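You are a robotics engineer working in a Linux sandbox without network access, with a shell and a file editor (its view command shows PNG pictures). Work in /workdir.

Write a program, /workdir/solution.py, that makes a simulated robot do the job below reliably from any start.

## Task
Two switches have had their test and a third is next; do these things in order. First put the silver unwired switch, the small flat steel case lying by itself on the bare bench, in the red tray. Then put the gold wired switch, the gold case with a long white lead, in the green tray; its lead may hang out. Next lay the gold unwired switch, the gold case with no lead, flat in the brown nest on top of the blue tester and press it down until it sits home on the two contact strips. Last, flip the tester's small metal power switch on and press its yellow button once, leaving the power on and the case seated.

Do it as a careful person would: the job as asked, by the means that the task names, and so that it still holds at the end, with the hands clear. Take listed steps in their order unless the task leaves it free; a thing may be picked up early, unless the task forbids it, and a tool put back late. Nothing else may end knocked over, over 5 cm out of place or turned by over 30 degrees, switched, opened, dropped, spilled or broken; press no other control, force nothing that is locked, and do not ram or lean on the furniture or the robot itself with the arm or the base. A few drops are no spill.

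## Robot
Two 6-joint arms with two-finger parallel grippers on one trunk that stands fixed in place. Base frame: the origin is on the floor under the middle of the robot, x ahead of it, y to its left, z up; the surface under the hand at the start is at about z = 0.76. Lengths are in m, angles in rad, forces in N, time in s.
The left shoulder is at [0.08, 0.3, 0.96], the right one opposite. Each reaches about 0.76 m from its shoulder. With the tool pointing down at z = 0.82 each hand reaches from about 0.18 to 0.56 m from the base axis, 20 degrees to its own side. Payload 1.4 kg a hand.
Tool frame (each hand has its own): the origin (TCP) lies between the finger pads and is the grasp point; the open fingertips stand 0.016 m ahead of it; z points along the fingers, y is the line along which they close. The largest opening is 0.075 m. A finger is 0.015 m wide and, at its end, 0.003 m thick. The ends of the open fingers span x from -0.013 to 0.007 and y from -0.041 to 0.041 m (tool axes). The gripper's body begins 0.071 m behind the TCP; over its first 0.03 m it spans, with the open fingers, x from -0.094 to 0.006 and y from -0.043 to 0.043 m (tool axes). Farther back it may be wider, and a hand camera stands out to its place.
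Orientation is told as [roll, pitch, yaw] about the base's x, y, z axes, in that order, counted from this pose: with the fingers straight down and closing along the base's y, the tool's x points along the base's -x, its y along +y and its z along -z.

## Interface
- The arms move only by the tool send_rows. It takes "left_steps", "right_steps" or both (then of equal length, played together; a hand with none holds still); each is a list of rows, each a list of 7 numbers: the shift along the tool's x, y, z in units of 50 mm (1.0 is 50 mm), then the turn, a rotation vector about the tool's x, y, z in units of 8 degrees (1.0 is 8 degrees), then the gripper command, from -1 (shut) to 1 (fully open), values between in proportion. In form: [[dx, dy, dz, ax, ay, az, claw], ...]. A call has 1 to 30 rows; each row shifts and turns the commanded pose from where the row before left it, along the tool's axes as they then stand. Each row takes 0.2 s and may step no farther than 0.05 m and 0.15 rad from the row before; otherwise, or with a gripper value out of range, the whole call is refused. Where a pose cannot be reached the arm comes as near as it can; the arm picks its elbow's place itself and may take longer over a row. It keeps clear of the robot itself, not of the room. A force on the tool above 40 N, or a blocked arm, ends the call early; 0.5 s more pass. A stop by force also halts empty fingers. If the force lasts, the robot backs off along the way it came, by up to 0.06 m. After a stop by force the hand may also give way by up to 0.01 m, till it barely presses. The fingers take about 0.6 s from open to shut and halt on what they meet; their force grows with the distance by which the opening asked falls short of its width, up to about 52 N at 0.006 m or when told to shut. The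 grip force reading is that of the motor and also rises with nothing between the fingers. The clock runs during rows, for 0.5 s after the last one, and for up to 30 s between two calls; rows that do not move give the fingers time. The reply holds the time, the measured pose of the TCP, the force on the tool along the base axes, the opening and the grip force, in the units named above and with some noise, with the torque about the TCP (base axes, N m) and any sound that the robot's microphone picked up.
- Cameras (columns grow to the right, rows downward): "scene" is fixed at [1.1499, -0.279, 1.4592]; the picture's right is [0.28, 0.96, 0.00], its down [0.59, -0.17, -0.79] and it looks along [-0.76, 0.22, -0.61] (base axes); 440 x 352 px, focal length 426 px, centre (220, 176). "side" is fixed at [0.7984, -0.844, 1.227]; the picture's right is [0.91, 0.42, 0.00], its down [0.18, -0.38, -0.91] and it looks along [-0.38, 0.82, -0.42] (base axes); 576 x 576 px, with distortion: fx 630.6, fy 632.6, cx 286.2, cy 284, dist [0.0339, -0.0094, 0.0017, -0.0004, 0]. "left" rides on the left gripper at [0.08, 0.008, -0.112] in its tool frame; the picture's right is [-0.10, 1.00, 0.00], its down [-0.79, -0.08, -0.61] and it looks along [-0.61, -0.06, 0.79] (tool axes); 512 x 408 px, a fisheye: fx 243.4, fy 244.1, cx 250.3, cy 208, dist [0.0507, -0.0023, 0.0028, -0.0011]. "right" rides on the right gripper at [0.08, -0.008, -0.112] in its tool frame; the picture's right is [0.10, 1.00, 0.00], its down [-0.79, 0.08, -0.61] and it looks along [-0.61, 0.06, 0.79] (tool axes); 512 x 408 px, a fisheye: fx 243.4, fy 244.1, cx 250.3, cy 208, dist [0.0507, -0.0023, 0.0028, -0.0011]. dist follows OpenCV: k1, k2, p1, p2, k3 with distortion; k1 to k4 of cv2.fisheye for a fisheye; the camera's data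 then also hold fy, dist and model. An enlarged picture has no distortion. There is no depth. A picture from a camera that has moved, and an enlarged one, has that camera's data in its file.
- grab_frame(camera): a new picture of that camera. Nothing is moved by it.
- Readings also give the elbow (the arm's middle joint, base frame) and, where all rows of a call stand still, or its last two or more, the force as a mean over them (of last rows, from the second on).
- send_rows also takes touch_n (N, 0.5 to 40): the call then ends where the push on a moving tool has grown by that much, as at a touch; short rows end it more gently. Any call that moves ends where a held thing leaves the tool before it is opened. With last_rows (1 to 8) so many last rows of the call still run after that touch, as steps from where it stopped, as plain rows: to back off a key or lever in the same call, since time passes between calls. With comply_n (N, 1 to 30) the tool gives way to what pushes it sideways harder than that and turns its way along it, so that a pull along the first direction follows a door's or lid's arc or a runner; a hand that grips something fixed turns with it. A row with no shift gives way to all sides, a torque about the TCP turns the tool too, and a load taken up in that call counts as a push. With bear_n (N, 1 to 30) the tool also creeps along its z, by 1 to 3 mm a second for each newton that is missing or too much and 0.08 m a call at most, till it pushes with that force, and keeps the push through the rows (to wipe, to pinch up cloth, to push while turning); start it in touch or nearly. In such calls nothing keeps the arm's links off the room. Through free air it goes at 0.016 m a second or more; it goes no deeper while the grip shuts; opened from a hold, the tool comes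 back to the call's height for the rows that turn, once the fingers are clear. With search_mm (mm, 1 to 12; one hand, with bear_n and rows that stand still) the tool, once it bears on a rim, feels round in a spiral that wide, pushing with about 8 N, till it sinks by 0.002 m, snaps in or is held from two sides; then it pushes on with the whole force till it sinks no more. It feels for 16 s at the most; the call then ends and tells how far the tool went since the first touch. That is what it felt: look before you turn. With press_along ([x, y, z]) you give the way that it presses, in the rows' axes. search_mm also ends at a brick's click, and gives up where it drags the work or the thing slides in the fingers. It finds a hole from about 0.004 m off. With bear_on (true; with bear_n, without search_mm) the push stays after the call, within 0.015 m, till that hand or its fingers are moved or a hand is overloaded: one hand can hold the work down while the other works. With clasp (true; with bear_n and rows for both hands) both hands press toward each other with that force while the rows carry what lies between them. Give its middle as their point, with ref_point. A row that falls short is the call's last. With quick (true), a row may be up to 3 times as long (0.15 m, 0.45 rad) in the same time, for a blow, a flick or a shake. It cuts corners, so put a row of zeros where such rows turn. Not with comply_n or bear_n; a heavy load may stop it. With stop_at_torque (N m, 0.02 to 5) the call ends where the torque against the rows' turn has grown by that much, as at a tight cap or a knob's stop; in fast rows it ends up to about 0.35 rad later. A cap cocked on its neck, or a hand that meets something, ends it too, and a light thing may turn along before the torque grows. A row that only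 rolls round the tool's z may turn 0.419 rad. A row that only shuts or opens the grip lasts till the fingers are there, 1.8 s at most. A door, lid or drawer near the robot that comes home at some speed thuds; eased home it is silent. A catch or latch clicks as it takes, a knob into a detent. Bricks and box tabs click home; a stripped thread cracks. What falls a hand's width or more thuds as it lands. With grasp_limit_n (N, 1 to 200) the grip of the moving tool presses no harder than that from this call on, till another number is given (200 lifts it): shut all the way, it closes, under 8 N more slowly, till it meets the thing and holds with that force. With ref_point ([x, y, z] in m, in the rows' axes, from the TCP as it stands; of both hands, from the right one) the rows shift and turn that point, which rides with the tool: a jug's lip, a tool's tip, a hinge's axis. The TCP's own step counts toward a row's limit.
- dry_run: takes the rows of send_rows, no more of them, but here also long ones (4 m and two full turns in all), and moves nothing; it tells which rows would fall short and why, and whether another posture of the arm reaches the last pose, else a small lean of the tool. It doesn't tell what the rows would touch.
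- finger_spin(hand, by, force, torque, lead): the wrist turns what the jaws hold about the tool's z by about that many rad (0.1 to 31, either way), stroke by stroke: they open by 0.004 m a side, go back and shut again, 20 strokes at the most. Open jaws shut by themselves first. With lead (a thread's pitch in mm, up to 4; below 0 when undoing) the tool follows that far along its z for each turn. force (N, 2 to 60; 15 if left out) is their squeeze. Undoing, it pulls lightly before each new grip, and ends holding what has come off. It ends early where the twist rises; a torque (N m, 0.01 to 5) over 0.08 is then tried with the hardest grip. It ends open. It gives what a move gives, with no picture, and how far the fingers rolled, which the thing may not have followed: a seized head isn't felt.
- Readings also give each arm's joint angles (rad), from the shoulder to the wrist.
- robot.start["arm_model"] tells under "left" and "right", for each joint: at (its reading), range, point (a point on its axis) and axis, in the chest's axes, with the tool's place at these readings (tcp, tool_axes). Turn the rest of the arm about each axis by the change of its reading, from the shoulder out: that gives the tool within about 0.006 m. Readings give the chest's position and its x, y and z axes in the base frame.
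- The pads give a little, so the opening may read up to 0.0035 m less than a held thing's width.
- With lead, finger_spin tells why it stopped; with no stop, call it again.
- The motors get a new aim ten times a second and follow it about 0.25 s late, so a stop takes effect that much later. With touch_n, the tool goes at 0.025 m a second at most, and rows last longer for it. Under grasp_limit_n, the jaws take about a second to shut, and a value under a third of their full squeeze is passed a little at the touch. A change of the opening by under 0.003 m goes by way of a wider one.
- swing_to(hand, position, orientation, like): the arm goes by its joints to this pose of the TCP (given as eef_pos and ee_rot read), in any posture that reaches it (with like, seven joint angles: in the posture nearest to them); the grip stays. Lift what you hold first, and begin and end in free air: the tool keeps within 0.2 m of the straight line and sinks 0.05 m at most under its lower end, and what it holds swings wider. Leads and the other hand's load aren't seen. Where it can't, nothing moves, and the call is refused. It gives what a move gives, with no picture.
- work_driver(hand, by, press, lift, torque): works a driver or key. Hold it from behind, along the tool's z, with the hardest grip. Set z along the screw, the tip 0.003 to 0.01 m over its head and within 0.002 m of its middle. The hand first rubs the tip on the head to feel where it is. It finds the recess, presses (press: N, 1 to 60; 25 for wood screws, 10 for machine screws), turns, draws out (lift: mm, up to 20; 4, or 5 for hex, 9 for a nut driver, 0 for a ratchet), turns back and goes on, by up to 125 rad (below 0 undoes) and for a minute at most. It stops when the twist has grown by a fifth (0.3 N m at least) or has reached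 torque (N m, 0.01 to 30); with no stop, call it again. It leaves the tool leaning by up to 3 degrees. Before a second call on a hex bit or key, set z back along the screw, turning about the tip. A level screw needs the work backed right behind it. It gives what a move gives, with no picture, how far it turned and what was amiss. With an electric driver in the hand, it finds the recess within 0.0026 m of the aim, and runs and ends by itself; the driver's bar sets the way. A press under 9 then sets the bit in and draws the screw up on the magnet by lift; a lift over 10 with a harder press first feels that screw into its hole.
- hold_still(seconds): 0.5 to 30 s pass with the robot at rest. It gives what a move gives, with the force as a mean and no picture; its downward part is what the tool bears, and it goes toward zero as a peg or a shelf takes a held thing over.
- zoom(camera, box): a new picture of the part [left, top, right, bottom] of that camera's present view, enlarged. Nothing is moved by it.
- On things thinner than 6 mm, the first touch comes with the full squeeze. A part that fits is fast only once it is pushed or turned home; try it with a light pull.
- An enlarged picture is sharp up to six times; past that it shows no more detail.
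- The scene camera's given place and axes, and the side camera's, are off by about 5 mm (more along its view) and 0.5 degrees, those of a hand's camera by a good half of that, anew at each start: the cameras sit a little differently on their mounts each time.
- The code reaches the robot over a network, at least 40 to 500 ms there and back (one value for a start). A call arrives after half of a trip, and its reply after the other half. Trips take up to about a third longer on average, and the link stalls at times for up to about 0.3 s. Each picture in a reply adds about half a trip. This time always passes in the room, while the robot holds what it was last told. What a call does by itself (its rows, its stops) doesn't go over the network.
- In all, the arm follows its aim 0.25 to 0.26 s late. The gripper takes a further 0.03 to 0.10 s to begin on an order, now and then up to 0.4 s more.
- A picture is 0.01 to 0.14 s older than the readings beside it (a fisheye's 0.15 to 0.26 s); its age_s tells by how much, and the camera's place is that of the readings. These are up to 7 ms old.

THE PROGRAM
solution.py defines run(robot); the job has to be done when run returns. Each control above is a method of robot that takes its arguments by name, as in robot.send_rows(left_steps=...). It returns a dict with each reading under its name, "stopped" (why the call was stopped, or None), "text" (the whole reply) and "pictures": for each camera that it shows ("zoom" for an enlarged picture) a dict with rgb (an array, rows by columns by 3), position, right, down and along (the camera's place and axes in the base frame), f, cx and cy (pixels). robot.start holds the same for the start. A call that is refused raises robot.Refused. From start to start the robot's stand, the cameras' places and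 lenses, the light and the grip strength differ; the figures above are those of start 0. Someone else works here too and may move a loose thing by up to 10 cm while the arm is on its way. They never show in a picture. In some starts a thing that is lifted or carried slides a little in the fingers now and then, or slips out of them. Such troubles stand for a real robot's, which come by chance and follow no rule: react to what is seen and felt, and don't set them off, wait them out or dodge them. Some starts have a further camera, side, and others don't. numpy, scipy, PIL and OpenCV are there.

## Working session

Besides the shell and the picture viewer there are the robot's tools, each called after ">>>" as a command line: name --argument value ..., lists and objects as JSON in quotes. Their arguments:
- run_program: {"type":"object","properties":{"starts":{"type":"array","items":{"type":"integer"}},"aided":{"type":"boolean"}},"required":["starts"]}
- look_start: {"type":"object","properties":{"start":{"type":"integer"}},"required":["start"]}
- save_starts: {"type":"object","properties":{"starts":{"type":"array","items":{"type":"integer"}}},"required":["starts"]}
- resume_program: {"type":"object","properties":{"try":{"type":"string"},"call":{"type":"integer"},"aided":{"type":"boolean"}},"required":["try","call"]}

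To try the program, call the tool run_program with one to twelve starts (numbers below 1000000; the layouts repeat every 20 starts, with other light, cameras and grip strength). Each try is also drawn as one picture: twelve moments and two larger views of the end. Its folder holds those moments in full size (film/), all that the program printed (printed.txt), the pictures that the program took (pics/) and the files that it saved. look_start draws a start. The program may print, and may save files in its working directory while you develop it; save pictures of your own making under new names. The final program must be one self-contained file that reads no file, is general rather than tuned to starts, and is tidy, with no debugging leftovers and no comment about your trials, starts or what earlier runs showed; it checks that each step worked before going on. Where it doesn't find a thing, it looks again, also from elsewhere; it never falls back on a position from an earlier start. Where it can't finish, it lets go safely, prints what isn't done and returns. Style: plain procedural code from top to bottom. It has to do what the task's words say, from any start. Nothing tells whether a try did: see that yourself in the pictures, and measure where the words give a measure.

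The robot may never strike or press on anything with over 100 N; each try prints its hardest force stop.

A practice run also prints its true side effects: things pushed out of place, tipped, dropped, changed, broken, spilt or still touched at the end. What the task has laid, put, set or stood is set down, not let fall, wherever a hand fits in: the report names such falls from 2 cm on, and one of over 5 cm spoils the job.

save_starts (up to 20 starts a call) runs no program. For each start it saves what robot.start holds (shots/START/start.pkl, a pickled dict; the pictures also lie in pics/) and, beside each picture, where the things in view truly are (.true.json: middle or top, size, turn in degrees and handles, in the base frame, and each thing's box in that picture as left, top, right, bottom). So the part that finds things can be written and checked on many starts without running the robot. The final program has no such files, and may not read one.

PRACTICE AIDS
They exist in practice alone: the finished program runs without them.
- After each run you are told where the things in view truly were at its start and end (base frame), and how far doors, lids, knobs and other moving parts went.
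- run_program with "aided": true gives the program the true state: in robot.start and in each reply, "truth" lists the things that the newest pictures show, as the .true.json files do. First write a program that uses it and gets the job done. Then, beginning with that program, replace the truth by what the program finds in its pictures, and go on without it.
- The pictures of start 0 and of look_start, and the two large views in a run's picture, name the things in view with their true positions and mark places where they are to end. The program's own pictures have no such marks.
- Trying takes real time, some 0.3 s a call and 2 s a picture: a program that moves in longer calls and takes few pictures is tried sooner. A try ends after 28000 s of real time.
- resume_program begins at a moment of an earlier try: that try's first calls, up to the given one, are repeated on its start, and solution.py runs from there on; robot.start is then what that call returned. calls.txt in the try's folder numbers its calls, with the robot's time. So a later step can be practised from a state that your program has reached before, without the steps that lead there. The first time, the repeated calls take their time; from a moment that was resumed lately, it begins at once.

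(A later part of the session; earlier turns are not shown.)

```bash
cd /workdir && ls -la . src runs | head -80 && cat mk.sh lg.sh && wc -l src/*.py dev.py
```

```text
.:
total 17516
drwxr-xr-x  8 agent agent    4096 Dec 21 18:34 .
drwxr-xr-x 22 root  root     4096 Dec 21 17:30 ..
drwxr-xr-x  2 agent agent    4096 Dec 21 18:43 __pycache__
-rw-r--r--  1 agent agent    1868 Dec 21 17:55 ba.py
-rw-r--r--  1 agent agent    3593 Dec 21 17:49 base.py
-rw-r--r--  1 agent agent    3645 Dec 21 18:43 dev.py
-rw-r--r--  1 agent agent    1216 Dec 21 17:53 ds.py
-rw-r--r--  1 agent agent    2689 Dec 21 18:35 exp.py
-rw-r--r--  1 agent agent     485 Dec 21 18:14 exp2.py
-rw-r--r--  1 agent agent    4360 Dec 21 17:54 fit0.py
-rw-r--r--  1 agent agent     460 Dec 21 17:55 g.pkl
-rw-r--r--  1 agent agent    1309 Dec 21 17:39 kin.py
-rwxr-xr-x  1 agent agent     254 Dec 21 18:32 lg.sh
-rw-r--r--  1 agent agent 2984299 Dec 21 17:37 m_left0.png
-rw-r--r--  1 agent agent 2941923 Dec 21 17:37 m_left1.png
-rw-r--r--  1 agent agent 2809058 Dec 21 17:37 m_right0.png
-rw-r--r--  1 agent agent 2735957 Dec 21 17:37 m_right1.png
-rw-r--r--  1 agent agent 2520874 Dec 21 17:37 m_scene0.png
-rw-r--r--  1 agent agent 2420113 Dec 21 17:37 m_scene1.png
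-rw-r--r--  1 agent agent     971 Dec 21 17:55 man.py
-rwxr-xr-x  1 agent agent     206 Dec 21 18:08 mk.sh
-rw-r--r--  1 agent agent     564 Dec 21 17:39 mm.py
-rw-r--r--  1 agent agent     447 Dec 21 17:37 mont.py
drwxr-xr-x  2 agent agent    4096 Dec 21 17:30 pics
-rw-r--r--  1 agent agent     915 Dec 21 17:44 rect.py
drwxr-xr-x 29 agent agent    4096 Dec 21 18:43 runs
drwxr-xr-x 22 agent agent    4096 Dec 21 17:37 shots
-rw-r--r--  1 agent agent     179 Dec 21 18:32 show.py
-rw-r--r--  1 agent agent   52246 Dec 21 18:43 solution.py
drwxr-xr-x  2 agent agent    4096 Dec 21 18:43 src
drwxr-xr-x  3 agent agent    4096 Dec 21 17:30 start0
-rw-r--r--  1 agent agent     751 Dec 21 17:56 t1.py
-rw-r--r--  1 agent agent     765 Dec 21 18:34 t10.py
-rw-r--r--  1 agent agent     809 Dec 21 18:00 t2.py
-rw-r--r--  1 agent agent    1625 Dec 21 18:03 t3.py
-rw-r--r--  1 agent agent     753 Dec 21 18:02 t4.py
-rw-r--r--  1 agent agent    1035 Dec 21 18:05 t5.py
-rw-r--r--  1 agent agent    1300 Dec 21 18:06 t6.py
-rw-r--r--  1 agent agent     871 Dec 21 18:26 t7.py
-rw-r--r--  1 agent agent    1127 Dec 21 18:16 t8.py
-rw-r--r--  1 agent agent    1507 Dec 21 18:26 t9.py
-rw-r--r--  1 agent agent     578 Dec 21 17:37 tab.py
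-rw-r--r--  1 agent agent     909 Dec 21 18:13 tv.py
-rw-r--r--  1 agent agent 1306503 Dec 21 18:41 v.png

runs:
total 116
drwxr-xr-x 29 agent agent 4096 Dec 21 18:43 .
drwxr-xr-x  8 agent agent 4096 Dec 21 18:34 ..
drwxr-xr-x  4 agent agent 4096 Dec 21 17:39 002_start0
drwxr-xr-x  4 agent agent 4096 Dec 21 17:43 003_start1
drwxr-xr-x  4 agent agent 4096 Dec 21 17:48 004_start1
drwxr-xr-x  4 agent agent 4096 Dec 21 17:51 005_start0
drwxr-xr-x  4 agent agent 4096 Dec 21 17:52 005_start1
drwxr-xr-x  4 agent agent 4096 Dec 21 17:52 005_start11
drwxr-xr-x  4 agent agent 4096 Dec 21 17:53 005_start13
drwxr-xr-x  4 agent agent 4096 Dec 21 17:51 005_start14
drwxr-xr-x  4 agent agent 4096 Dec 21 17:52 005_start16
drwxr-xr-x  4 agent agent 4096 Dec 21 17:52 005_start2
drwxr-xr-x  4 agent agent 4096 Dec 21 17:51 005_start3
drwxr-xr-x  4 agent agent 4096 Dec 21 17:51 005_start5
drwxr-xr-x  4 agent agent 4096 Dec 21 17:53 005_start7
drwxr-xr-x  4 agent agent 4096 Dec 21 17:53 005_start8
drwxr-xr-x  4 agent agent 4096 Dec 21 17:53 005_start9
drwxr-xr-x  4 agent agent 4096 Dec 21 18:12 006_start1
drwxr-xr-x  4 agent agent 4096 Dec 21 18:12 006_start2
drwxr-xr-x  4 agent agent 4096 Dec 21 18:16 007_start1
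drwxr-xr-x  4 agent agent 4096 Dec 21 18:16 007_start4
drwxr-xr-x  4 agent agent 4096 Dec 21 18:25 008_start1
drwxr-xr-x  4 agent agent 4096 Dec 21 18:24 008_start2
drwxr-xr-x  4 agent agent 4096 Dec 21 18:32 009_start1
drwxr-xr-x  4 agent agent 4096 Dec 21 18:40 010_start1
drwxr-xr-x  4 agent agent 4096 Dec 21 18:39 010_start2
drwxr-xr-x  4 agent agent 4096 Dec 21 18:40 010_start6
drwxr-xr-x  4 agent agent 4096 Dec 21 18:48 011_start2
drwxr-xr-x  4 agent agent 4096 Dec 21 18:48 011_start6

#!/bin/sh
# ./mk.sh            -> final solution ; ./mk.sh dev.py / ./mk.sh exp.py dev.py -> with extras
cd /workdir; cat src/*.py "$@" > solution.py; python3 -m py_compile solution.py && wc -l solution.py
#!/bin/sh
# lg.sh RUN START FROMPATTERN [N]
grep -v "^> see_t\|^= see_t\|^> aim\|File\|\^\|~~\|^    " runs/$1_start$2/dev.txt | awk -v p="$3" '$0~p{f=1} f' | sed 's/ t=[0-9.]*//; s/  */ /g; s/support=/s/g; s/match=/m/g' | head -n ${4:-200} | cut -c1-150
   62 src/a_head.py
   85 src/b_geom.py
  173 src/c_case.py
   82 src/d_tester.py
  112 src/e_bench.py
  216 src/f_move.py
  111 src/g_pick.py
   50 src/h_tray.py
  189 src/i_nest.py
   54 src/j_run.py
   59 dev.py
 1193 total
```

```bash
cd /workdir && cat src/a_head.py src/b_geom.py src/c_case.py
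```

```text
"""Sort two tested switches into their trays, then seat and test the third.

The hand cameras find every thing anew. Known shapes are fitted to the edges in
their pictures, which also shows how far a hand leans from where it is read.
"""
import cv2
import numpy as np
from scipy import ndimage
from scipy.optimize import least_squares
from scipy.spatial.transform import Rotation

UP = np.array([0.0, 0.0, 1.0])
BENCH_Z = 0.76

# The hands: tool axes with the fingers straight down, and in those axes the
# fingertips' lowest corner and the wrist. A negative tilt points the fingers ahead.
DOWN = np.diag([-1.0, 1.0, -1.0])
TIP = np.array([0.004, 0.0, 0.016])
WRIST = np.array([-0.042, 0.0, -0.2406])
SHOULDERS = {"left": np.array([0.08, 0.3, 0.96]), "right": np.array([0.08, -0.3, 0.96])}
WRIST_REACH = 0.47
WIDEST = 0.075
FINGER_END = 0.0045
GRIP_FORCE = 25
STEP = 0.004
TILTS = {"right": (-0.5, -0.56, -0.62, -0.68), "left": (-0.66, -0.72, -0.78, -0.84)}
# The joints are soft: the shift and the turn of the aim that press straight down with 1 N.
GIVE = np.array([[-0.0035, 0.0, -0.005], [0.0, 0.016, 0.0]])

# A switch case: half sizes along its short side, long side and height.
CASE = np.array([0.0095, 0.012, 0.004])
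CASE_ROUNDING = 0.0009

# A tray: half sizes of its rim, and its height.
TRAY = np.array([0.06, 0.075])
TRAY_HEIGHT = 0.04

# The tester, counted from the middle of its nest's floor.
NEST_HEIGHT = 0.070
PANEL_Z = -0.0078
RIM_Z = 0.0018
BUTTON = np.array([-0.003, -0.072, 0.001])
LEVER = np.array([-0.004, -0.125, 0.007])
PANEL = ((-0.0439, 0.1042), (-0.1591, 0.0518))
DISPLAY = ((0.0502, 0.0722), (-0.0591, 0.0350))
DISPLAY_Z = -0.005
NEST = ((-0.0218, 0.0218), (-0.0268, 0.0268))
# Outlines: x range, y range, height, bright inside (1) or outside (-1), points a side, sides.
TESTER_OUTLINES = [
    (*PANEL, PANEL_Z, 1, 40, (0, 1, 2, 3)),
    (*DISPLAY, DISPLAY_Z, 1, 16, (0, 1, 2, 3)),
    (*NEST, RIM_Z, -1, 16, (1, 2, 3)),
    ((-0.0224, 0.0224), (-0.0268, 0.0268), PANEL_Z, -1, 16, (0,)),
]

STATE = {}


class Amiss(Exception):
    """A step did not work out; it may be tried again."""


# ---------------------------------------------------------------- geometry

def unit(v):
    return v / (np.linalg.norm(v, axis=-1, keepdims=True) + 1e-12)


def turn(vector):
    return Rotation.from_rotvec(vector).as_matrix()


def heading(axes):
    return float(np.arctan2(-axes[0, 1], axes[1, 1]))


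def lean(axes):
    return float(np.arccos(np.clip(axes[2, 2], -1, 1)))


def wrap(angle, period):
    return (angle + period / 2) % period - period / 2


def project(cam, points):
    """Pixels of points in the base frame."""
    d = np.asarray(points) - cam["position"]
    x, y, z = d @ cam["right"], d @ cam["down"], d @ cam["along"]
    if cam.get("model") == "fisheye":
        r = np.hypot(x, y) + 1e-12
        t = np.arctan2(r, z)
        scale = t * np.polyval([*cam["dist"][::-1], 1], t * t) / r
    else:
        scale = 1 / np.maximum(z, 1e-6)
    return np.stack([cam["cx"] + cam["f"] * x * scale,
                     cam["cy"] + cam.get("fy", cam["f"]) * y * scale], -1)


def ray(cam, pixel):
    """Direction in the base frame in which a pixel looks."""
    x = (pixel[0] - cam["cx"]) / cam["f"]
    y = (pixel[1] - cam["cy"]) / cam.get("fy", cam["f"])
    z = 1.0
    if cam.get("model") == "fisheye":
        r = t = np.hypot(x, y) + 1e-12
        for _ in range(6):
            t = r / np.polyval([*cam["dist"][::-1], 1], t * t)
        x, y, z = x / r * np.sin(t), y / r * np.sin(t), np.cos(t)
    return unit(x * cam["right"] + y * cam["down"] + z * cam["along"])


def on_plane(cam, pixel, z):
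    d = ray(cam, pixel)
    return cam["position"] + d * (z - cam["position"][2]) / min(d[2], -0.05)


def tones(cam):
    """Brightness, warmth and greenness of a picture, on a log scale."""
    if "tones" not in cam:
        r, g, b = np.moveaxis(np.log(cam["rgb"].astype(np.float32) + 8), -1, 0)
        cam["tones"] = np.dstack([(r + g + b) / 3, r - b, g - (r + b) / 2])
    return cam["tones"]


def sample(image, pixels):
    """Values of an image between its pixels, NaN beyond its border."""
    at = [pixels[..., 1], pixels[..., 0]]
    planes = np.moveaxis(np.atleast_3d(image), -1, 0)
    return np.stack([ndimage.map_coordinates(p, at, order=1, cval=np.nan) for p in planes], -1)


def edge_normals(cam, points, along, outward):
    """Pixels of points on edges, and the edges' outward normals in the picture."""
    pixels = project(cam, points)
    t = unit(project(cam, points + 1e-4 * along) - pixels)
    normals = np.stack([-t[..., 1], t[..., 0]], -1)
    side = ((project(cam, points + 1e-4 * outward) - pixels) * normals).sum(-1, keepdims=True)
    return pixels, normals * np.sign(side)


def peak_offsets(strength, index, offsets):
    """Places of the chosen peaks, finer than the steps of their profiles."""
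    rows = np.arange(len(index))
    a, b, c = (strength[rows, index + i] for i in (-1, 0, 1))
    return offsets[index] + np.clip(0.25 * (a - c) / np.minimum(a - 2 * b + c, -1e-9), -0.5, 0.5)


# ---------------------------------------------------------------- seeing a case

def case_edges(eye):
    """Pieces of a case's edges as seen from eye, all in the case's own axes.

    Gives points (pieces by 5), directions, outward normals and which pieces are
    on the silhouette; the others are creases between two faces in view.
    """
    half = CASE - CASE_ROUNDING
    points, along, outward, outline = [], [], [], []
    for axis, count in enumerate((3, 4, 1)):
        a, b = (axis + 1) % 3, (axis + 2) % 3
        for sa, sb in ((1, 1), (1, -1), (-1, 1), (-1, -1)):
            faces = int(sa * eye[a] > half[a]) + int(sb * eye[b] > half[b])
            if faces == 0:
                continue
            direction, corner = np.eye(3)[axis], np.zeros(3)
            corner[[a, b]] = sa, sb
            middle = corner * half
            normal = unit(np.cross(direction, middle - eye))
            normal *= np.sign(normal @ corner) or 1
            middle = middle + CASE_ROUNDING * (normal if faces == 1 else unit(corner))
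            steps = np.linspace(-0.88, 0.88, 5 * count).reshape(count, 5, 1)
            points.extend(middle + steps * direction * half)
            along += [direction] * count
            outward += [normal] * count
            outline += [faces == 1] * count
    return np.array(points), np.array(along), np.array(outward), np.array(outline)


def case_in_picture(cam, centre, axes):
    points, along, outward, outline = case_edges(axes.T @ (cam["position"] - centre))
    pixels, normals = edge_normals(cam, points @ axes.T + centre, (along @ axes.T)[:, None],
                                   (outward @ axes.T)[:, None])
    return points, pixels, normals, outline


def contrast(cam, metal):
    """The picture's tones, weighed for what sets that metal off from its ground."""
    if metal not in cam:
        weights = {"gold": [0.1, 1, 2], "silver": [1, 1, 2.5]}[metal]
        cam[metal] = cv2.GaussianBlur(tones(cam) * np.float32(weights), (0, 0), 1.0)
    return cam[metal]


def guess_case(cam, centre, poses, slack):
    """Slides a case's outline over the picture in each of the poses, at a few
    distances and up to slack from centre; gives the best matches."""
    shrink, bins = 3, 12
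    image = contrast(cam, "silver")
    sharp = image - cv2.GaussianBlur(image, (0, 0), 5)
    gx, gy = (cv2.Sobel(sharp, cv2.CV_32F, *d, scale=1 / 8) for d in ((1, 0), (0, 1)))
    xx, xy, yy = (cv2.blur((u * v).sum(-1), (3, 3)) for u, v in ((gx, gx), (gx, gy), (gy, gy)))
    distance = np.linalg.norm(centre - cam["position"])
    reach = int(slack * cam["f"] / distance / shrink)
    pad = 2 * reach + 1
    maps = []
    for angle in np.arange(bins) * np.pi / bins:
        across = (xx - yy) * np.cos(2 * angle) + 2 * xy * np.sin(2 * angle)
        strength = np.maximum(across, 0) / (xx + yy + 0.008 ** 2)
        strength = cv2.GaussianBlur(cv2.dilate(strength ** 2, np.ones((3, 3))), (0, 0), 2.5)
        maps.append(np.pad(strength[::shrink, ::shrink], pad))
    matches = []
    for axes in poses:
        for scale in (0.86, 0.93, 1.0, 1.07, 1.15):
            place = cam["position"] + scale * (centre - cam["position"])
            _, pixels, normals, _ = case_in_picture(cam, place, axes)
            pixels, normals = pixels[:, 1::2].reshape(-1, 2), normals[:, 1::2].reshape(-1, 2)
            which = np.round(np.arctan2(normals[:, 1], normals[:, 0]) / np.pi * bins).astype(int)
            total = np.zeros((pad, pad), np.float32)
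            for (u, v), k in zip(np.round(pixels / shrink).astype(int) + pad - reach, which):
                window = maps[k % bins][max(v, 0):max(v + pad, 0), max(u, 0):max(u + pad, 0)]
                if window.shape == total.shape:
                    total += window
            v, u = np.unravel_index(total.argmax(), total.shape)
            pixel = project(cam, place) + shrink * np.array([u - reach, v - reach])
            matches.append((total.max() / len(pixels),
                            cam["position"] + scale * distance * ray(cam, pixel), axes))
    return sorted(matches, key=lambda m: -m[0])[:3]


def refine_case(cam, metal, centre, axes, state):
    """Fits a case's silhouette to the sharp edges near it.

    The fingers hide the flanks of a "held" case and keep it square; the nest hides
    the foot of a "sunk" one, for which the creases of its top and its known height stand in.
    """
    x = np.zeros(6)
    free = np.array([1, 1, state != "sunk"])
    leeway = np.r_[(0.02, 0.3, 0.02) if state == "held" else (0.07, 0.07, 0.2), [0.02] * 3]
    zoom = cam["f"] / np.linalg.norm(centre - cam["position"]) / 9000
    for reach in np.array([14, 11, 8, 6, 4, 3]) * zoom:
        points, pixels, normals, used = case_in_picture(cam, centre + free * x[3:],
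                                                        axes @ turn(x[:3]))
        points, n = points[:, 2], normals[:, 2]
        if state == "held":
            used = used & (np.abs(points[:, 0]) > CASE[0] - 2 * CASE_ROUNDING)
        if state == "sunk":
            used = (points[:, 2] > CASE[2] / 2) | (used & (points[:, 2] > -CASE[2] / 2))
        offsets = np.arange(-round(reach) - 4, round(reach) + 4.1, 0.5)
        profiles = sample(contrast(cam, metal), pixels[:, :, None]
                          + offsets[:, None] * normals[:, :, None]).mean(1)
        strength = np.linalg.norm(np.nan_to_num(profiles[:, 2:] - profiles[:, :-2]), axis=-1)
        offsets = offsets[1:-1]
        peaks = strength - ndimage.grey_opening(strength, (1, 13))
        peaks *= (strength == ndimage.maximum_filter(strength, (1, 13))) & (peaks > 0.004)
        peaks[:, :6] = peaks[:, -6:] = 0
        if metal == "gold":
            merit = np.sqrt(peaks) * np.exp(-(offsets / reach) ** 2)
        else:  # Bare steel has glints inside its silhouette: take the outermost edge.
            merit = (peaks > 0.3 * peaks.max(1, keepdims=True)) * np.arange(len(offsets))
        index = np.maximum(merit.argmax(1), 1)
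        seen = peaks.any(1) & used
        found = pixels[:, 2] + peak_offsets(strength, index, offsets)[:, None] * n

        def misfit(x):
            moved = points @ (axes @ turn(x[:3])).T + centre + free * x[3:]
            gaps = ((project(cam, moved) - found) * n).sum(1)[seen]
            return np.r_[gaps, x / leeway]

        fit = least_squares(misfit, x, loss="cauchy", f_scale=max(reach / 4, 1), x_scale=0.01)
        x = fit.x
    support = np.exp(-(fit.fun[:-6] / 1.5) ** 2).sum() / used.sum()
    return {"centre": centre + free * x[3:], "axes": axes @ turn(x[:3]), "support": support}


def gauge_case(cam, case):
    """Sets a gold case's distance by its width between the upright edges of its silhouette.

    Its bevels mirror the surroundings, so these are the outermost edges with gold inside.
    """
    points, pixels, normals, outline = case_in_picture(cam, case["centre"], case["axes"])
    upright = outline & (np.ptp(points[..., 2], axis=1) > CASE[2])
    if upright.sum() != 2:
        return case
    pixels, normals = pixels[upright], normals[upright, 2]
    rows = np.linspace(pixels[:, 0], pixels[:, 2], 7, axis=1)
    distance = np.linalg.norm(case["centre"] - cam["position"])
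    offsets = np.arange(*np.array([-0.0016, 0.0014]) * cam["f"] / distance, 0.5)
    plain = cv2.GaussianBlur(cam["rgb"].astype(np.float32), (0, 0), 0.5)
    profiles = np.nan_to_num(sample(plain, rows[:, :, None]
                                    + offsets[:, None] * normals[:, None, None]))
    yellow = np.median(profiles[..., 1] - profiles[..., 2], axis=1)
    yellow -= yellow[:, -8:].mean(1, keepdims=True)
    inside = np.roll(yellow > 0.4 * yellow[:, :4].mean(1, keepdims=True), 4, axis=1)[:, 1:-1]
    strength = np.median(np.linalg.norm(profiles[:, :, 2:] - profiles[:, :, :-2], axis=-1), axis=1)
    peaks = strength - ndimage.grey_opening(strength, (1, 11))
    peaks *= inside & (strength == ndimage.maximum_filter(strength, (1, 5)))
    peaks[:, :3] = peaks[:, -3:] = 0
    clear = peaks > np.maximum(0.15 * peaks.max(1, keepdims=True), 3)
    if not clear.any(1).all():
        return case
    index = (clear * np.arange(peaks.shape[1])).argmax(1)
    moved = peak_offsets(strength, index, offsets[1:-1])[:, None] * normals
    span = pixels[0, 2] - pixels[1, 2]
    scale = np.linalg.norm(span) / np.linalg.norm(span + moved[0] - moved[1])
    way = ray(cam, project(cam, case["centre"]) + moved.mean(0))
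    return {**case, "centre": cam["position"] + scale * distance * way}


def fit_case(cam, metal, centre, poses, slack, state="lying"):
    """The case that an enlarged picture shows within slack of centre, or None."""
    fits = []
    for match, place, axes in guess_case(cam, centre, poses, slack):
        if state == "sunk":
            place = on_plane(cam, project(cam, place), centre[2])
        fits.append({**refine_case(cam, metal, place, axes, state), "match": match})
    best = max(fits, key=lambda f: f["support"] + f["match"])
    if best["support"] < 0.5 or best["match"] < 0.5:
        return None
    return gauge_case(cam, best) if metal == "gold" and state != "sunk" else best
```

```bash
cd /workdir && cat src/d_tester.py src/e_bench.py
```

```text
# ---------------------------------------------------------------- seeing the tester

def tester_edges():
    """Points on the tester's outlines, their directions and their bright sides."""
    points, along, bright = [], [], []
    for xs, ys, z, sign, count, sides in TESTER_OUTLINES:
        for side in sides:
            t = np.linspace(0.08, 0.92, count)
            across, end = side // 2, side % 2
            line = np.full((count, 3), z)
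            line[:, across] = (xs, ys)[across][end]
            line[:, 1 - across] = np.interp(t, (0, 1), (ys, xs)[across])
            points.extend(line)
            along += [np.eye(3)[1 - across]] * count
            bright += [np.eye(3)[across] * sign * (1 - 2 * end)] * count
    return np.array(points), np.array(along), np.array(bright)


def find_tester_edges(cam, points, along, bright, reach):
    pixels, normals = edge_normals(cam, points, along, bright)
    offsets = np.arange(-reach - 1, reach + 1.01, 0.5)
    green = cv2.GaussianBlur(cam["rgb"][..., 1].astype(np.float32), (0, 0), 0.6)
    profiles = sample(green, pixels[:, None] + offsets[:, None] * normals[:, None])[..., 0]
    rise, offsets = np.nan_to_num(profiles[:, 2:] - profiles[:, :-2]), offsets[1:-1]
    index = 1 + (rise * np.exp(-0.5 * (offsets / reach) ** 2))[:, 1:-1].argmax(1)
    seen = (rise[np.arange(len(index)), index] > 5) & np.isfinite(profiles).all(1)
    return pixels + peak_offsets(rise, index, offsets)[:, None] * normals, normals, seen


def fit_tester(cams, centre, axes, reaches=(12, 8, 6, 4, 3, 2, 2)):
    """Fits the tester's outlines to a wide picture and any enlarged ones; None if they don't fit."""
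    points, along, bright = tester_edges()
    x = np.zeros(6)
    for reach in reaches:
        now = turn(x[:3]) @ axes
        used = cams if reach < 5 else cams[:1]
        edges = [find_tester_edges(cam, points @ now.T + centre + x[3:], along @ now.T,
                                   bright @ now.T, reach * (cam["f"] / cams[0]["f"]) ** 0.7)
                 for cam in used]

        def misfit(x):
            moved = points @ (turn(x[:3]) @ axes).T + centre + x[3:]
            gaps = [((project(cam, moved) - found) * normals).sum(1)[seen]
                    for cam, (found, normals, seen) in zip(used, edges)]
            return np.concatenate(gaps + [x[:3] / 0.2, x[3:] / 0.03])

        fit = least_squares(misfit, x, loss="cauchy", f_scale=reach / 4, x_scale=0.01)
        x = fit.x
    support = (np.abs(fit.fun[:edges[0][2].sum()]) < 0.7).sum() / len(points)
    if support < 0.4:
        return None
    return {"centre": centre + x[3:], "axes": turn(x[:3]) @ axes, "support": support}


def blobs(mask, least):
    """Middles and areas of a mask's patches, the largest first."""
    _, _, stats, middles = cv2.connectedComponentsWithStats(mask.astype(np.uint8))
    patches = [(m, s[4]) for m, s in zip(middles[1:], stats[1:]) if s[4] >= least]
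    return sorted(patches, key=lambda p: -p[1])


def spot_tester(cam):
    """Finds the tester by its yellow button beside its brown nest."""
    r, g, b = np.moveaxis(np.log(cam["rgb"].astype(np.float32) + 8), -1, 0)
    z = BENCH_Z + NEST_HEIGHT
    buttons = blobs((g - b > 0.5) & (r - g < 0.4) & (cam["rgb"][..., 0] > 110), 40)[:4]
    nests = blobs((r - g > 0.25) & (r - g < 0.9) & (g - b > 0.1), 150)[:4]
    fits = []
    for button, _ in buttons:
        for nest, _ in nests:
            centre = on_plane(cam, nest, z)
            line = centre - on_plane(cam, button, z)
            if not 0.05 < np.linalg.norm(line) < 0.10:
                continue
            axes = turn(UP * (np.arctan2(line[1], line[0]) - np.arctan2(-BUTTON[1], -BUTTON[0])))
            nearer = np.linalg.norm(BUTTON) / np.linalg.norm(line)
            for scale in (1.0, nearer):
                place = cam["position"] + scale * (centre - cam["position"])
                fits.append(fit_tester([cam], place, axes, (16, 12, 8, 6, 4, 3, 2, 2)))
    return max(filter(None, fits), key=lambda f: f["support"], default=None)


# ---------------------------------------------------------------- seeing the bench

def top_view(cam, z):
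    """A hand camera's tones laid out on a level plane, 1 mm a cell.

    Gives the tones less those of the bench, the cells in view and the cells' places.
    """
    middle = on_plane(cam, (cam["cx"], 0.4 * cam["cy"]), z)
    xs, ys = np.meshgrid(np.arange(-0.2, 0.25, 0.001), np.arange(-0.3, 0.3, 0.001), indexing="ij")
    places = np.dstack([xs + middle[0], ys + middle[1], np.full_like(xs, z)])
    pixels = project(cam, places).astype(np.float32)
    view = cv2.remap(tones(cam), pixels, None, cv2.INTER_LINEAR, borderMode=cv2.BORDER_REPLICATE)
    u, v = np.moveaxis(pixels - [cam["cx"], cam["cy"]], -1, 0) / cam["f"]
    past_fingers = (v < -0.17) | ((np.abs(u) > 0.7) & (v < 0.1))
    in_view = (pixels[..., 1] > 1) & (np.hypot(u, v) < 1.02) & past_fingers
    plain = view[in_view & (np.abs(view[..., 2]) < 0.22) & (np.abs(view[..., 1]) < 0.6)]
    return view - (np.median(plain, axis=0) if len(plain) else 0), in_view, places


def spot_cases(cam, metal, z):
    """Places of case-sized patches in that metal's colour, with how crowded each lies."""
    view, in_view, places = top_view(cam, z)
    view = cv2.medianBlur(np.ascontiguousarray(cv2.medianBlur(view, 5)[::2, ::2]), 5)
    in_view, places = in_view[::2, ::2], places[::2, ::2]
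    warm, green = view[..., 1], view[..., 2]
    if metal == "gold":
        likely = (warm > 0.27) & (warm < 0.95) & (green > -0.05)
    else:
        likely = (warm > -0.12) & (warm < 0.25) & (green > -0.15) & (green < -0.015)
    view = view * np.float32([0.2, 1, 3])
    angles = np.arange(16) * np.pi / 8
    rings = np.array([[np.roll(view, (round(r * np.cos(a)), round(r * np.sin(a))), (0, 1))
                       for a in angles] for r in (13, 20)])
    apart = np.sort(np.linalg.norm(rings[0] - view, axis=-1), axis=0)[1]
    score = cv2.GaussianBlur(np.minimum(apart, 0.5) * likely, (0, 0), 2.5)
    peaks = (score == ndimage.maximum_filter(score, 15)) & in_view
    spots = []
    for i, j in zip(*np.nonzero(peaks & (score > (0.15 if metal == "gold" else 0.04)))):
        around = rings[:, :, i, j].reshape(-1, 3)
        crowd = np.minimum(np.linalg.norm(around - np.median(around, axis=0), axis=1), 0.3).mean()
        spots.append((places[i, j], crowd / score[i, j]))
    return spots


def has_lead(cam, centre):
    """Whether a thin white line leads away from a case."""
    brightness = tones(cam)[..., 0]
    width = 2 * int(0.003 * cam["f"] / np.linalg.norm(centre - cam["position"])) + 3
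    thin = cv2.morphologyEx(brightness, cv2.MORPH_TOPHAT, np.ones((width, width)))
    angles = np.linspace(0, 2 * np.pi, 360, endpoint=False)
    ring = np.stack([np.cos(angles), np.sin(angles), 0 * angles], -1)
    traced = np.ones(360, bool)
    for radius in np.arange(0.022, 0.043, 0.002):
        values = np.nan_to_num(sample(thin, project(cam, centre + radius * ring))[:, 0])
        traced = ndimage.maximum_filter1d(traced, 21, mode="wrap") & (values > 0.2)
    return bool(traced.any())


def spot_tray(cam, colour, bench):
    """Fits a tray's silhouette to the largest patch of its colour; None if there is none."""
    z = bench + TRAY_HEIGHT
    view, in_view, places = top_view(cam, z)
    if colour == "red":
        mask = (view[..., 2] < -0.22) & (view[..., 1] > 0.35)
    else:
        mask = (view[..., 2] > 0.11) & (view[..., 1] < 0.25)
    mask = ndimage.binary_opening(mask & in_view, np.ones((3, 3)))
    labels, count = ndimage.label(ndimage.binary_closing(mask, np.ones((5, 5))))
    sizes = np.bincount(labels.ravel())[1:]
    if count == 0 or sizes.max() < 5000:
        return None
    patch = labels == sizes.argmax() + 1
    points = places[patch][:, :2]
    angles = np.arange(36) * np.pi / 18
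    ways = np.stack([np.cos(angles), np.sin(angles)])
    spans = points @ ways
    whole = ndimage.minimum_filter(in_view, 11)[patch][spans.argmax(0)]
    spans = spans.max(0)
    eye = cam["position"]
    rim = (TRAY - 0.002) * [[1, 1], [1, -1], [-1, 1], [-1, -1]]

    def misfit(x):
        top = rim @ turn(UP * x[2])[:2, :2].T + x[:2]
        foot = eye[:2] + (top - eye[:2]) * (eye[2] - z) / (eye[2] - bench)
        gaps = (np.vstack([top, foot]) @ ways).max(0) - spans
        return np.where(whole, gaps, np.minimum(gaps, 0) + 0.02 * gaps)

    fit = min((least_squares(misfit, [*points.mean(0), yaw], loss="soft_l1", f_scale=0.003)
               for yaw in (0, 0.8, -0.8, 1.57)), key=lambda f: f.cost)
    if np.median(np.abs(fit.fun[whole])) > 0.012 if whole.any() else True:
        return None
    return {"centre": np.r_[fit.x[:2], bench], "axes": turn(UP * fit.x[2]), "whole": whole.mean()}


def spot_fingertip(cam, without, point):
    """The pixel of a fingertip near point, found by what another picture shows without it."""
    edges = [np.linalg.norm(np.gradient(cv2.GaussianBlur(c["rgb"].astype(np.float32), (0, 0), 1.5),
                                        axis=(0, 1)), axis=(0, -1)) for c in (cam, without)]
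    new = edges[0] - 1.3 * cv2.dilate(edges[1], np.ones((3, 3))) > 1.5
    scale = cam["f"] / np.linalg.norm(point - cam["position"])
    v, u = np.indices(new.shape)
    middle = project(cam, point)
    new &= (np.abs(u - middle[0]) < 0.016 * scale) & (np.abs(v - middle[1] - 0.004 * scale) < 0.016 * scale)
    labels, count = ndimage.label(new, np.ones((3, 3)))
    sizes = np.bincount(labels.ravel())
    finger = new & (sizes[labels] > 60)
    if not finger.any():
        return None
    end = finger & (v < v[finger].min() + 0.0015 * scale)
    return np.array([u[end].mean(), v[finger].min() + 2.0])
```

```bash
cd /workdir && cat src/f_move.py src/g_pick.py
```

```text
# ---------------------------------------------------------------- moving

def begin(robot):
    STATE.update(robot=robot, reading=robot.start, heard=False, tester=None)
    for hand in SHOULDERS:
        place, axes = read_pose(hand)
        STATE[hand] = {
            "mount": carried(robot.start["pictures"][hand], place, axes.T, np.zeros(3)),
            "offset": np.zeros(3), "twist": np.eye(3), "bench": BENCH_Z,
            "opening": WIDEST, "loaded": False, "case at": None,
        }


def tool_axes(yaw, tilt):
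    return turn(UP * yaw) @ turn([0, tilt, 0]) @ DOWN


def read_pose(hand):
    reading = STATE["reading"]
    axes = Rotation.from_euler("xyz", reading[hand + "_ee_rot"]).as_matrix() @ DOWN
    return np.array(reading[hand + "_eef_pos"]), axes


def pose(hand):
    """The tool's place and axes, with the lean that the camera has shown."""
    place, axes = read_pose(hand)
    return place, axes @ STATE[hand]["twist"]


def tips(hand):
    place, axes = pose(hand)
    return place + axes @ TIP


def width(hand):
    return STATE["reading"][hand + "_grip_width"]


def force(hand):
    reading = STATE["reading"]
    return np.array(reading.get(hand + "_mean force", reading[hand + "_wrist_force"]))


def reaches(hand, point, axes):
    return np.linalg.norm(point + axes @ (WRIST - TIP) - SHOULDERS[hand]) < WRIST_REACH


def play(hand, rows):
    """Sends rows of shifts and turns in the tool's axes (m, rad) and lets the hand settle."""
    claw = 2 * STATE[hand]["opening"] / WIDEST - 1
    scale = np.r_[[0.05] * 3, [np.radians(8)] * 3]
    steps = [[*(row / scale).tolist(), claw] for row in [*rows, np.zeros(6), np.zeros(6)]]
    STATE["reading"] = STATE["robot"].send_rows(**{hand + "_steps": steps}, grasp_limit_n=GRIP_FORCE)
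    STATE["heard"] |= "click" in STATE["reading"]["text"]
    if STATE[hand]["loaded"]:
        STATE[hand]["case at"] = tips(hand)
    if STATE[hand]["loaded"] and width(hand) < 0.012:
        STATE[hand]["loaded"] = False
        raise Amiss("the case slipped out of the fingers")
    if STATE["reading"]["stopped"]:
        raise Amiss(f"the {hand} hand was stopped: {STATE['reading']['stopped']}")


def shift(hand, by, axes=None, opening=None, pace=0.025):
    """Shifts the hand's aim by a vector in the base frame and turns it to axes."""
    if opening is not None:
        STATE[hand]["opening"] = float(opening)
    now = read_pose(hand)[1]
    spin = np.zeros(3)
    if axes is not None:
        spin = Rotation.from_matrix(now.T @ axes @ STATE[hand]["twist"].T).as_rotvec()
    count = int(min(28, np.ceil(max(np.linalg.norm(by) / pace, np.linalg.norm(spin) / 0.1, 1))))
    play(hand, [np.r_[(now @ turn(spin * i / count)).T @ by, spin] / count for i in range(count)])


def grip(hand, opening):
    """Sets the fingers and waits for them; a held case is let go by any opening."""
    if opening > 0:
        STATE[hand]["loaded"] = False
    for _ in range(3):
        before = width(hand)
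        shift(hand, np.zeros(3), opening=opening)
        if abs(width(hand) - opening) < 0.002 or abs(width(hand) - before) < 0.001:
            break


def go(hand, point, axes, opening=None, within=0.008):
    """Brings the fingertips to a point. The soft joints stop short, so the aim is made good."""
    for _ in range(3):
        shift(hand, point - axes @ TIP - pose(hand)[0], axes, opening)
        if np.linalg.norm(tips(hand) - point) < within:
            break


def rise(hand, z):
    """Lifts the fingertips straight up to at least that height."""
    for _ in range(3):
        if tips(hand)[2] < z:
            shift(hand, UP * (z + 0.008 - tips(hand)[2]), pace=0.015)


def creep(hand, point, way, step=STEP):
    """One short step along way, steered onto the line through point; gives how far it got."""
    before = tips(hand)
    off = point - before
    shift(hand, way * step + np.clip(0.8 * (off - way * (off @ way)), -0.3 * step, 0.3 * step))
    return (tips(hand) - before) @ way


def descend(hand, point, height):
    """Creeps down over point till the fingertips are at that height above it."""
    for _ in range(14):
        left = tips(hand)[2] - point[2] - height
        if left > 0.0008:
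            creep(hand, point, -UP, min(STEP, left))


def lower_onto(hand, point):
    """Lowers the fingertips over point till something bears them."""
    lag, free = 0.0, None
    for _ in range(30):
        gone = creep(hand, point, -UP)
        lag += STEP - gone
        push = force(hand)[2]
        if gone > 0.7 * STEP:
            lag, free = 0.0, min(push, 3)
        if push > 10 or (free is not None and lag > 0.005 and push > free + 1.5):
            return
        if tips(hand)[2] < point[2] - 0.014:
            break
    raise Amiss("nothing was felt under the fingers")


def press(hand, newtons):
    """From just above a thing, presses down once with about that force; gives the force felt."""
    axes, rows = read_pose(hand)[1], []
    for _ in range(newtons + 1):
        rows.append((GIVE @ axes).ravel())
        axes = axes @ turn(rows[-1][3:])
    play(hand, rows)
    felt = force(hand)[2]
    lift = np.r_[read_pose(hand)[1].T @ UP * 0.01, np.zeros(3)]
    play(hand, [-row for row in rows[::-1]] + [lift] * 2)
    return felt


# ---------------------------------------------------------------- looking

def carried(cam, origin, rotation, to):
    """A camera turned about origin and moved with it to another place."""
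    moved = {key: rotation @ np.array(cam[key]) for key in ("right", "down", "along")}
    return {**cam, **moved, "position": to + rotation @ (np.array(cam["position"]) - origin)}


def corrected(hand, cam):
    place, axes = read_pose(hand)
    true_axes = axes @ STATE[hand]["twist"]
    return carried(cam, place, true_axes @ axes.T, place + true_axes @ STATE[hand]["offset"])


def look(hand):
    return corrected(hand, STATE["robot"].grab_frame(camera=hand)["pictures"][hand])


def look_closely(hand, point, radius):
    """An enlarged picture of what lies within radius of point."""
    place, axes = pose(hand)
    cam = carried(STATE[hand]["mount"], np.zeros(3), axes, place)
    half = int(np.clip(cam["f"] * radius / np.linalg.norm(point - cam["position"]), 43, 120))
    limits = np.array(cam["rgb"].shape[1::-1]) - half
    u, v = (int(n) for n in np.clip(project(cam, point), half, limits))
    reply = STATE["robot"].zoom(camera=hand, box=[u - half, v - half, u + half, v + half])
    return corrected(hand, reply["pictures"]["zoom"])


def find_fingertips(hand):
    """Learns where the hand's camera truly sits, from where it shows the open fingertips."""
    across = pose(hand)[1][:, 1] * (width(hand) + FINGER_END)
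    opened = look_closely(hand, tips(hand), 0.056)
    grip(hand, 0)
    shut = look_closely(hand, tips(hand), 0.056)
    pixels = [spot_fingertip(opened, shut, tips(hand) + side * across) for side in (-0.5, 0.5)]
    if any(pixel is None for pixel in pixels):
        return
    rays = np.array([ray(opened, pixel) for pixel in pixels])
    lengths = np.linalg.lstsq(rays.T * [-1, 1], across, rcond=None)[0]
    off = tips(hand) - opened["position"] - lengths @ rays / 2
    if np.linalg.norm(off) < 0.013:
        STATE[hand]["offset"] = pose(hand)[1].T @ off


def correct(hand, fix, thing):
    """Turns the hand's axes by fix, if that is plausible; gives a seen thing as it then stands."""
    place, axes = read_pose(hand)
    twist = axes.T @ fix @ axes @ STATE[hand]["twist"]
    if Rotation.from_matrix(twist).magnitude() > 0.25:
        return thing
    STATE[hand]["twist"] = twist
    return {**thing, "centre": place + fix @ (thing["centre"] - place), "axes": fix @ thing["axes"]}


def take_as_level(hand, thing):
    """Learns the hand's lean from a thing that lies level."""
    return correct(hand, turn(unit(np.cross(thing["axes"][:, 2], UP)) * lean(thing["axes"])), thing)


def take_as_still(hand, before, thing):
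    """Learns the hand's heading from a thing that it has seen from two places."""
    moved = (thing["seen from"] - before["seen from"])[:2]
    seemed = moved + (before["centre"] - thing["centre"])[:2]
    if np.linalg.norm(moved) < 0.07 or abs(np.linalg.norm(seemed) - np.linalg.norm(moved)) > 0.015:
        return thing
    angle = np.arctan2(moved[1], moved[0]) - np.arctan2(seemed[1], seemed[0])
    return correct(hand, turn(UP * wrap(angle, 2 * np.pi)), thing)


# ---------------------------------------------------------------- finding and picking

def lookouts(hand, near=None):
    """Moves the hand to one lookout over its side of the bench after another,
    beginning over near, and yields the picture from each."""
    side = np.sign(SHOULDERS[hand][1])
    spots = [(x, side * y) for x, y in ((0.47, 0.25), (0.38, 0.25), (0.56, 0.22), (0.47, 0.1),
                                        (0.37, 0.08), (0.47, 0.4), (0.34, 0.38), (0.3, 0.22))]
    if near is not None:
        spots = [near[:2] - (0.02, 0)] + sorted(spots, key=lambda s: np.linalg.norm(s - near[:2]))
    for x, y in spots:
        point = np.array([x, y, BENCH_Z + 0.17])
        choices = [tool_axes(0, tilt) for tilt in (-0.4, -0.5, -0.6, -0.7, -0.8, -0.9)]
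        axes = next((a for a in choices if reaches(hand, point, a)), None)
        if axes is not None:
            rise(hand, BENCH_Z + 0.11)
            go(hand, point, axes, within=0.03)
            yield look(hand)


def flat_poses(yaws=np.radians(np.arange(-90, 90, 10))):
    return [turn(UP * yaw) for yaw in yaws]


def find_case(hand, metal, wired):
    """The case of that kind that lies most by itself, or else near where it last was."""
    near, z = STATE[hand]["case at"], STATE[hand]["bench"] + CASE[2]
    for cam in lookouts(hand, near):
        spots = spot_cases(cam, metal, z + CASE[2])
        if near is None:
            places = [place for place, crowding in sorted(spots, key=lambda s: s[1]) if crowding < 0.35]
        else:
            ranks = [crowding + 2 * np.linalg.norm((place - near)[:2]) for place, crowding in spots]
            places = [spots[i][0] for i in np.argsort(ranks) if ranks[i] < 0.8]
        tries = [(on_plane(cam, project(cam, place), z), 0.012) for place in places[:3]]
        for place, slack in tries + ([] if near is None else [(np.r_[near[:2], z], 0.035)]):
            close = look_closely(hand, place, slack + 0.023)
            case = fit_case(close, metal, place, flat_poses(), slack)
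            if case and (metal != "gold" or has_lead(cam, case["centre"]) == wired):
                STATE[hand]["case at"] = case["centre"]
                return case
    raise Amiss("the case was not found")


def see_case(hand, metal, case, slack=0.016):
    """The case once more, within slack of where it was just seen."""
    poses = flat_poses(heading(case["axes"]) + np.array([-0.3, -0.15, 0, 0.15, 0.3]))
    case = fit_case(look_closely(hand, case["centre"], slack + 0.015), metal, case["centre"], poses, slack)
    if case is None:
        raise Amiss("the case is no longer where it was")
    return case


def reaching_axes(hand, point, yaw):
    for tilt in TILTS[hand]:
        if reaches(hand, point, tool_axes(yaw, tilt)):
            return tool_axes(yaw, tilt)
    raise Amiss("the place is out of reach")


def grasp_axes(hand, case):
    """Tool axes that reach the case with the fingers at its ends, or else at its sides."""
    along = wrap(heading(case["axes"]), np.pi)
    return reaching_axes(hand, case["centre"], along if abs(along) < 1.05 else wrap(along + np.pi / 2, np.pi))


def grasp_point(hand, case):
    """On the case's ground and, since the fingers slant, a little past its middle."""
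    return case["centre"] + turn(UP * heading(grasp_axes(hand, case))) @ [0.0025, 0, -CASE[2]]


def straddle(hand, case, opening):
    """Sets the open fingertips on the ground at both sides of a case."""
    foot = grasp_point(hand, case)
    go(hand, foot + 0.036 * UP, grasp_axes(hand, case), opening)
    shift(hand, np.r_[(foot - tips(hand))[:2], -0.018])
    lower_onto(hand, foot)


def close_on_case(hand):
    grip(hand, 0)
    if not 0.014 < width(hand) < 0.028:
        raise Amiss("the fingers did not close on the case")
    STATE[hand].update({"loaded": True, "taken from": tips(hand)})


def pick(hand, metal, case):
    """Takes a case from the bench, looking again at each stage of the way down."""
    for height, slack in ((0.065, 0.035), (0.04, 0.016)):
        go(hand, case["centre"] + height * UP, grasp_axes(hand, case), 0.044, 0.012)
        case = take_as_level(hand, see_case(hand, metal, case, slack))
    if abs(case["centre"][2] - BENCH_Z) < 0.025:
        STATE[hand]["bench"] = case["centre"][2] - CASE[2]
    straddle(hand, case, 0.044)
    case = see_case(hand, metal, case)
    off = turn(UP * heading(pose(hand)[1])).T @ (grasp_point(hand, case) - tips(hand))
    if np.any(np.abs(off) > (0.006, 0.009, 0.007)):
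        raise Amiss("the fingers came down beside the case")
    close_on_case(hand)


def set_down(hand, point):
    """Lowers the held case onto the ground at point and lets go."""
    shift(hand, np.r_[(point - tips(hand))[:2], -0.6 * np.clip(tips(hand)[2] - point[2] - 0.02, 0, 1)])
    lower_onto(hand, point)
    if tips(hand)[2] > point[2] + 0.018:
        raise Amiss("something is in the way of the case")
    grip(hand, width(hand) + 0.012)
    rise(hand, point[2] + 0.07)
```

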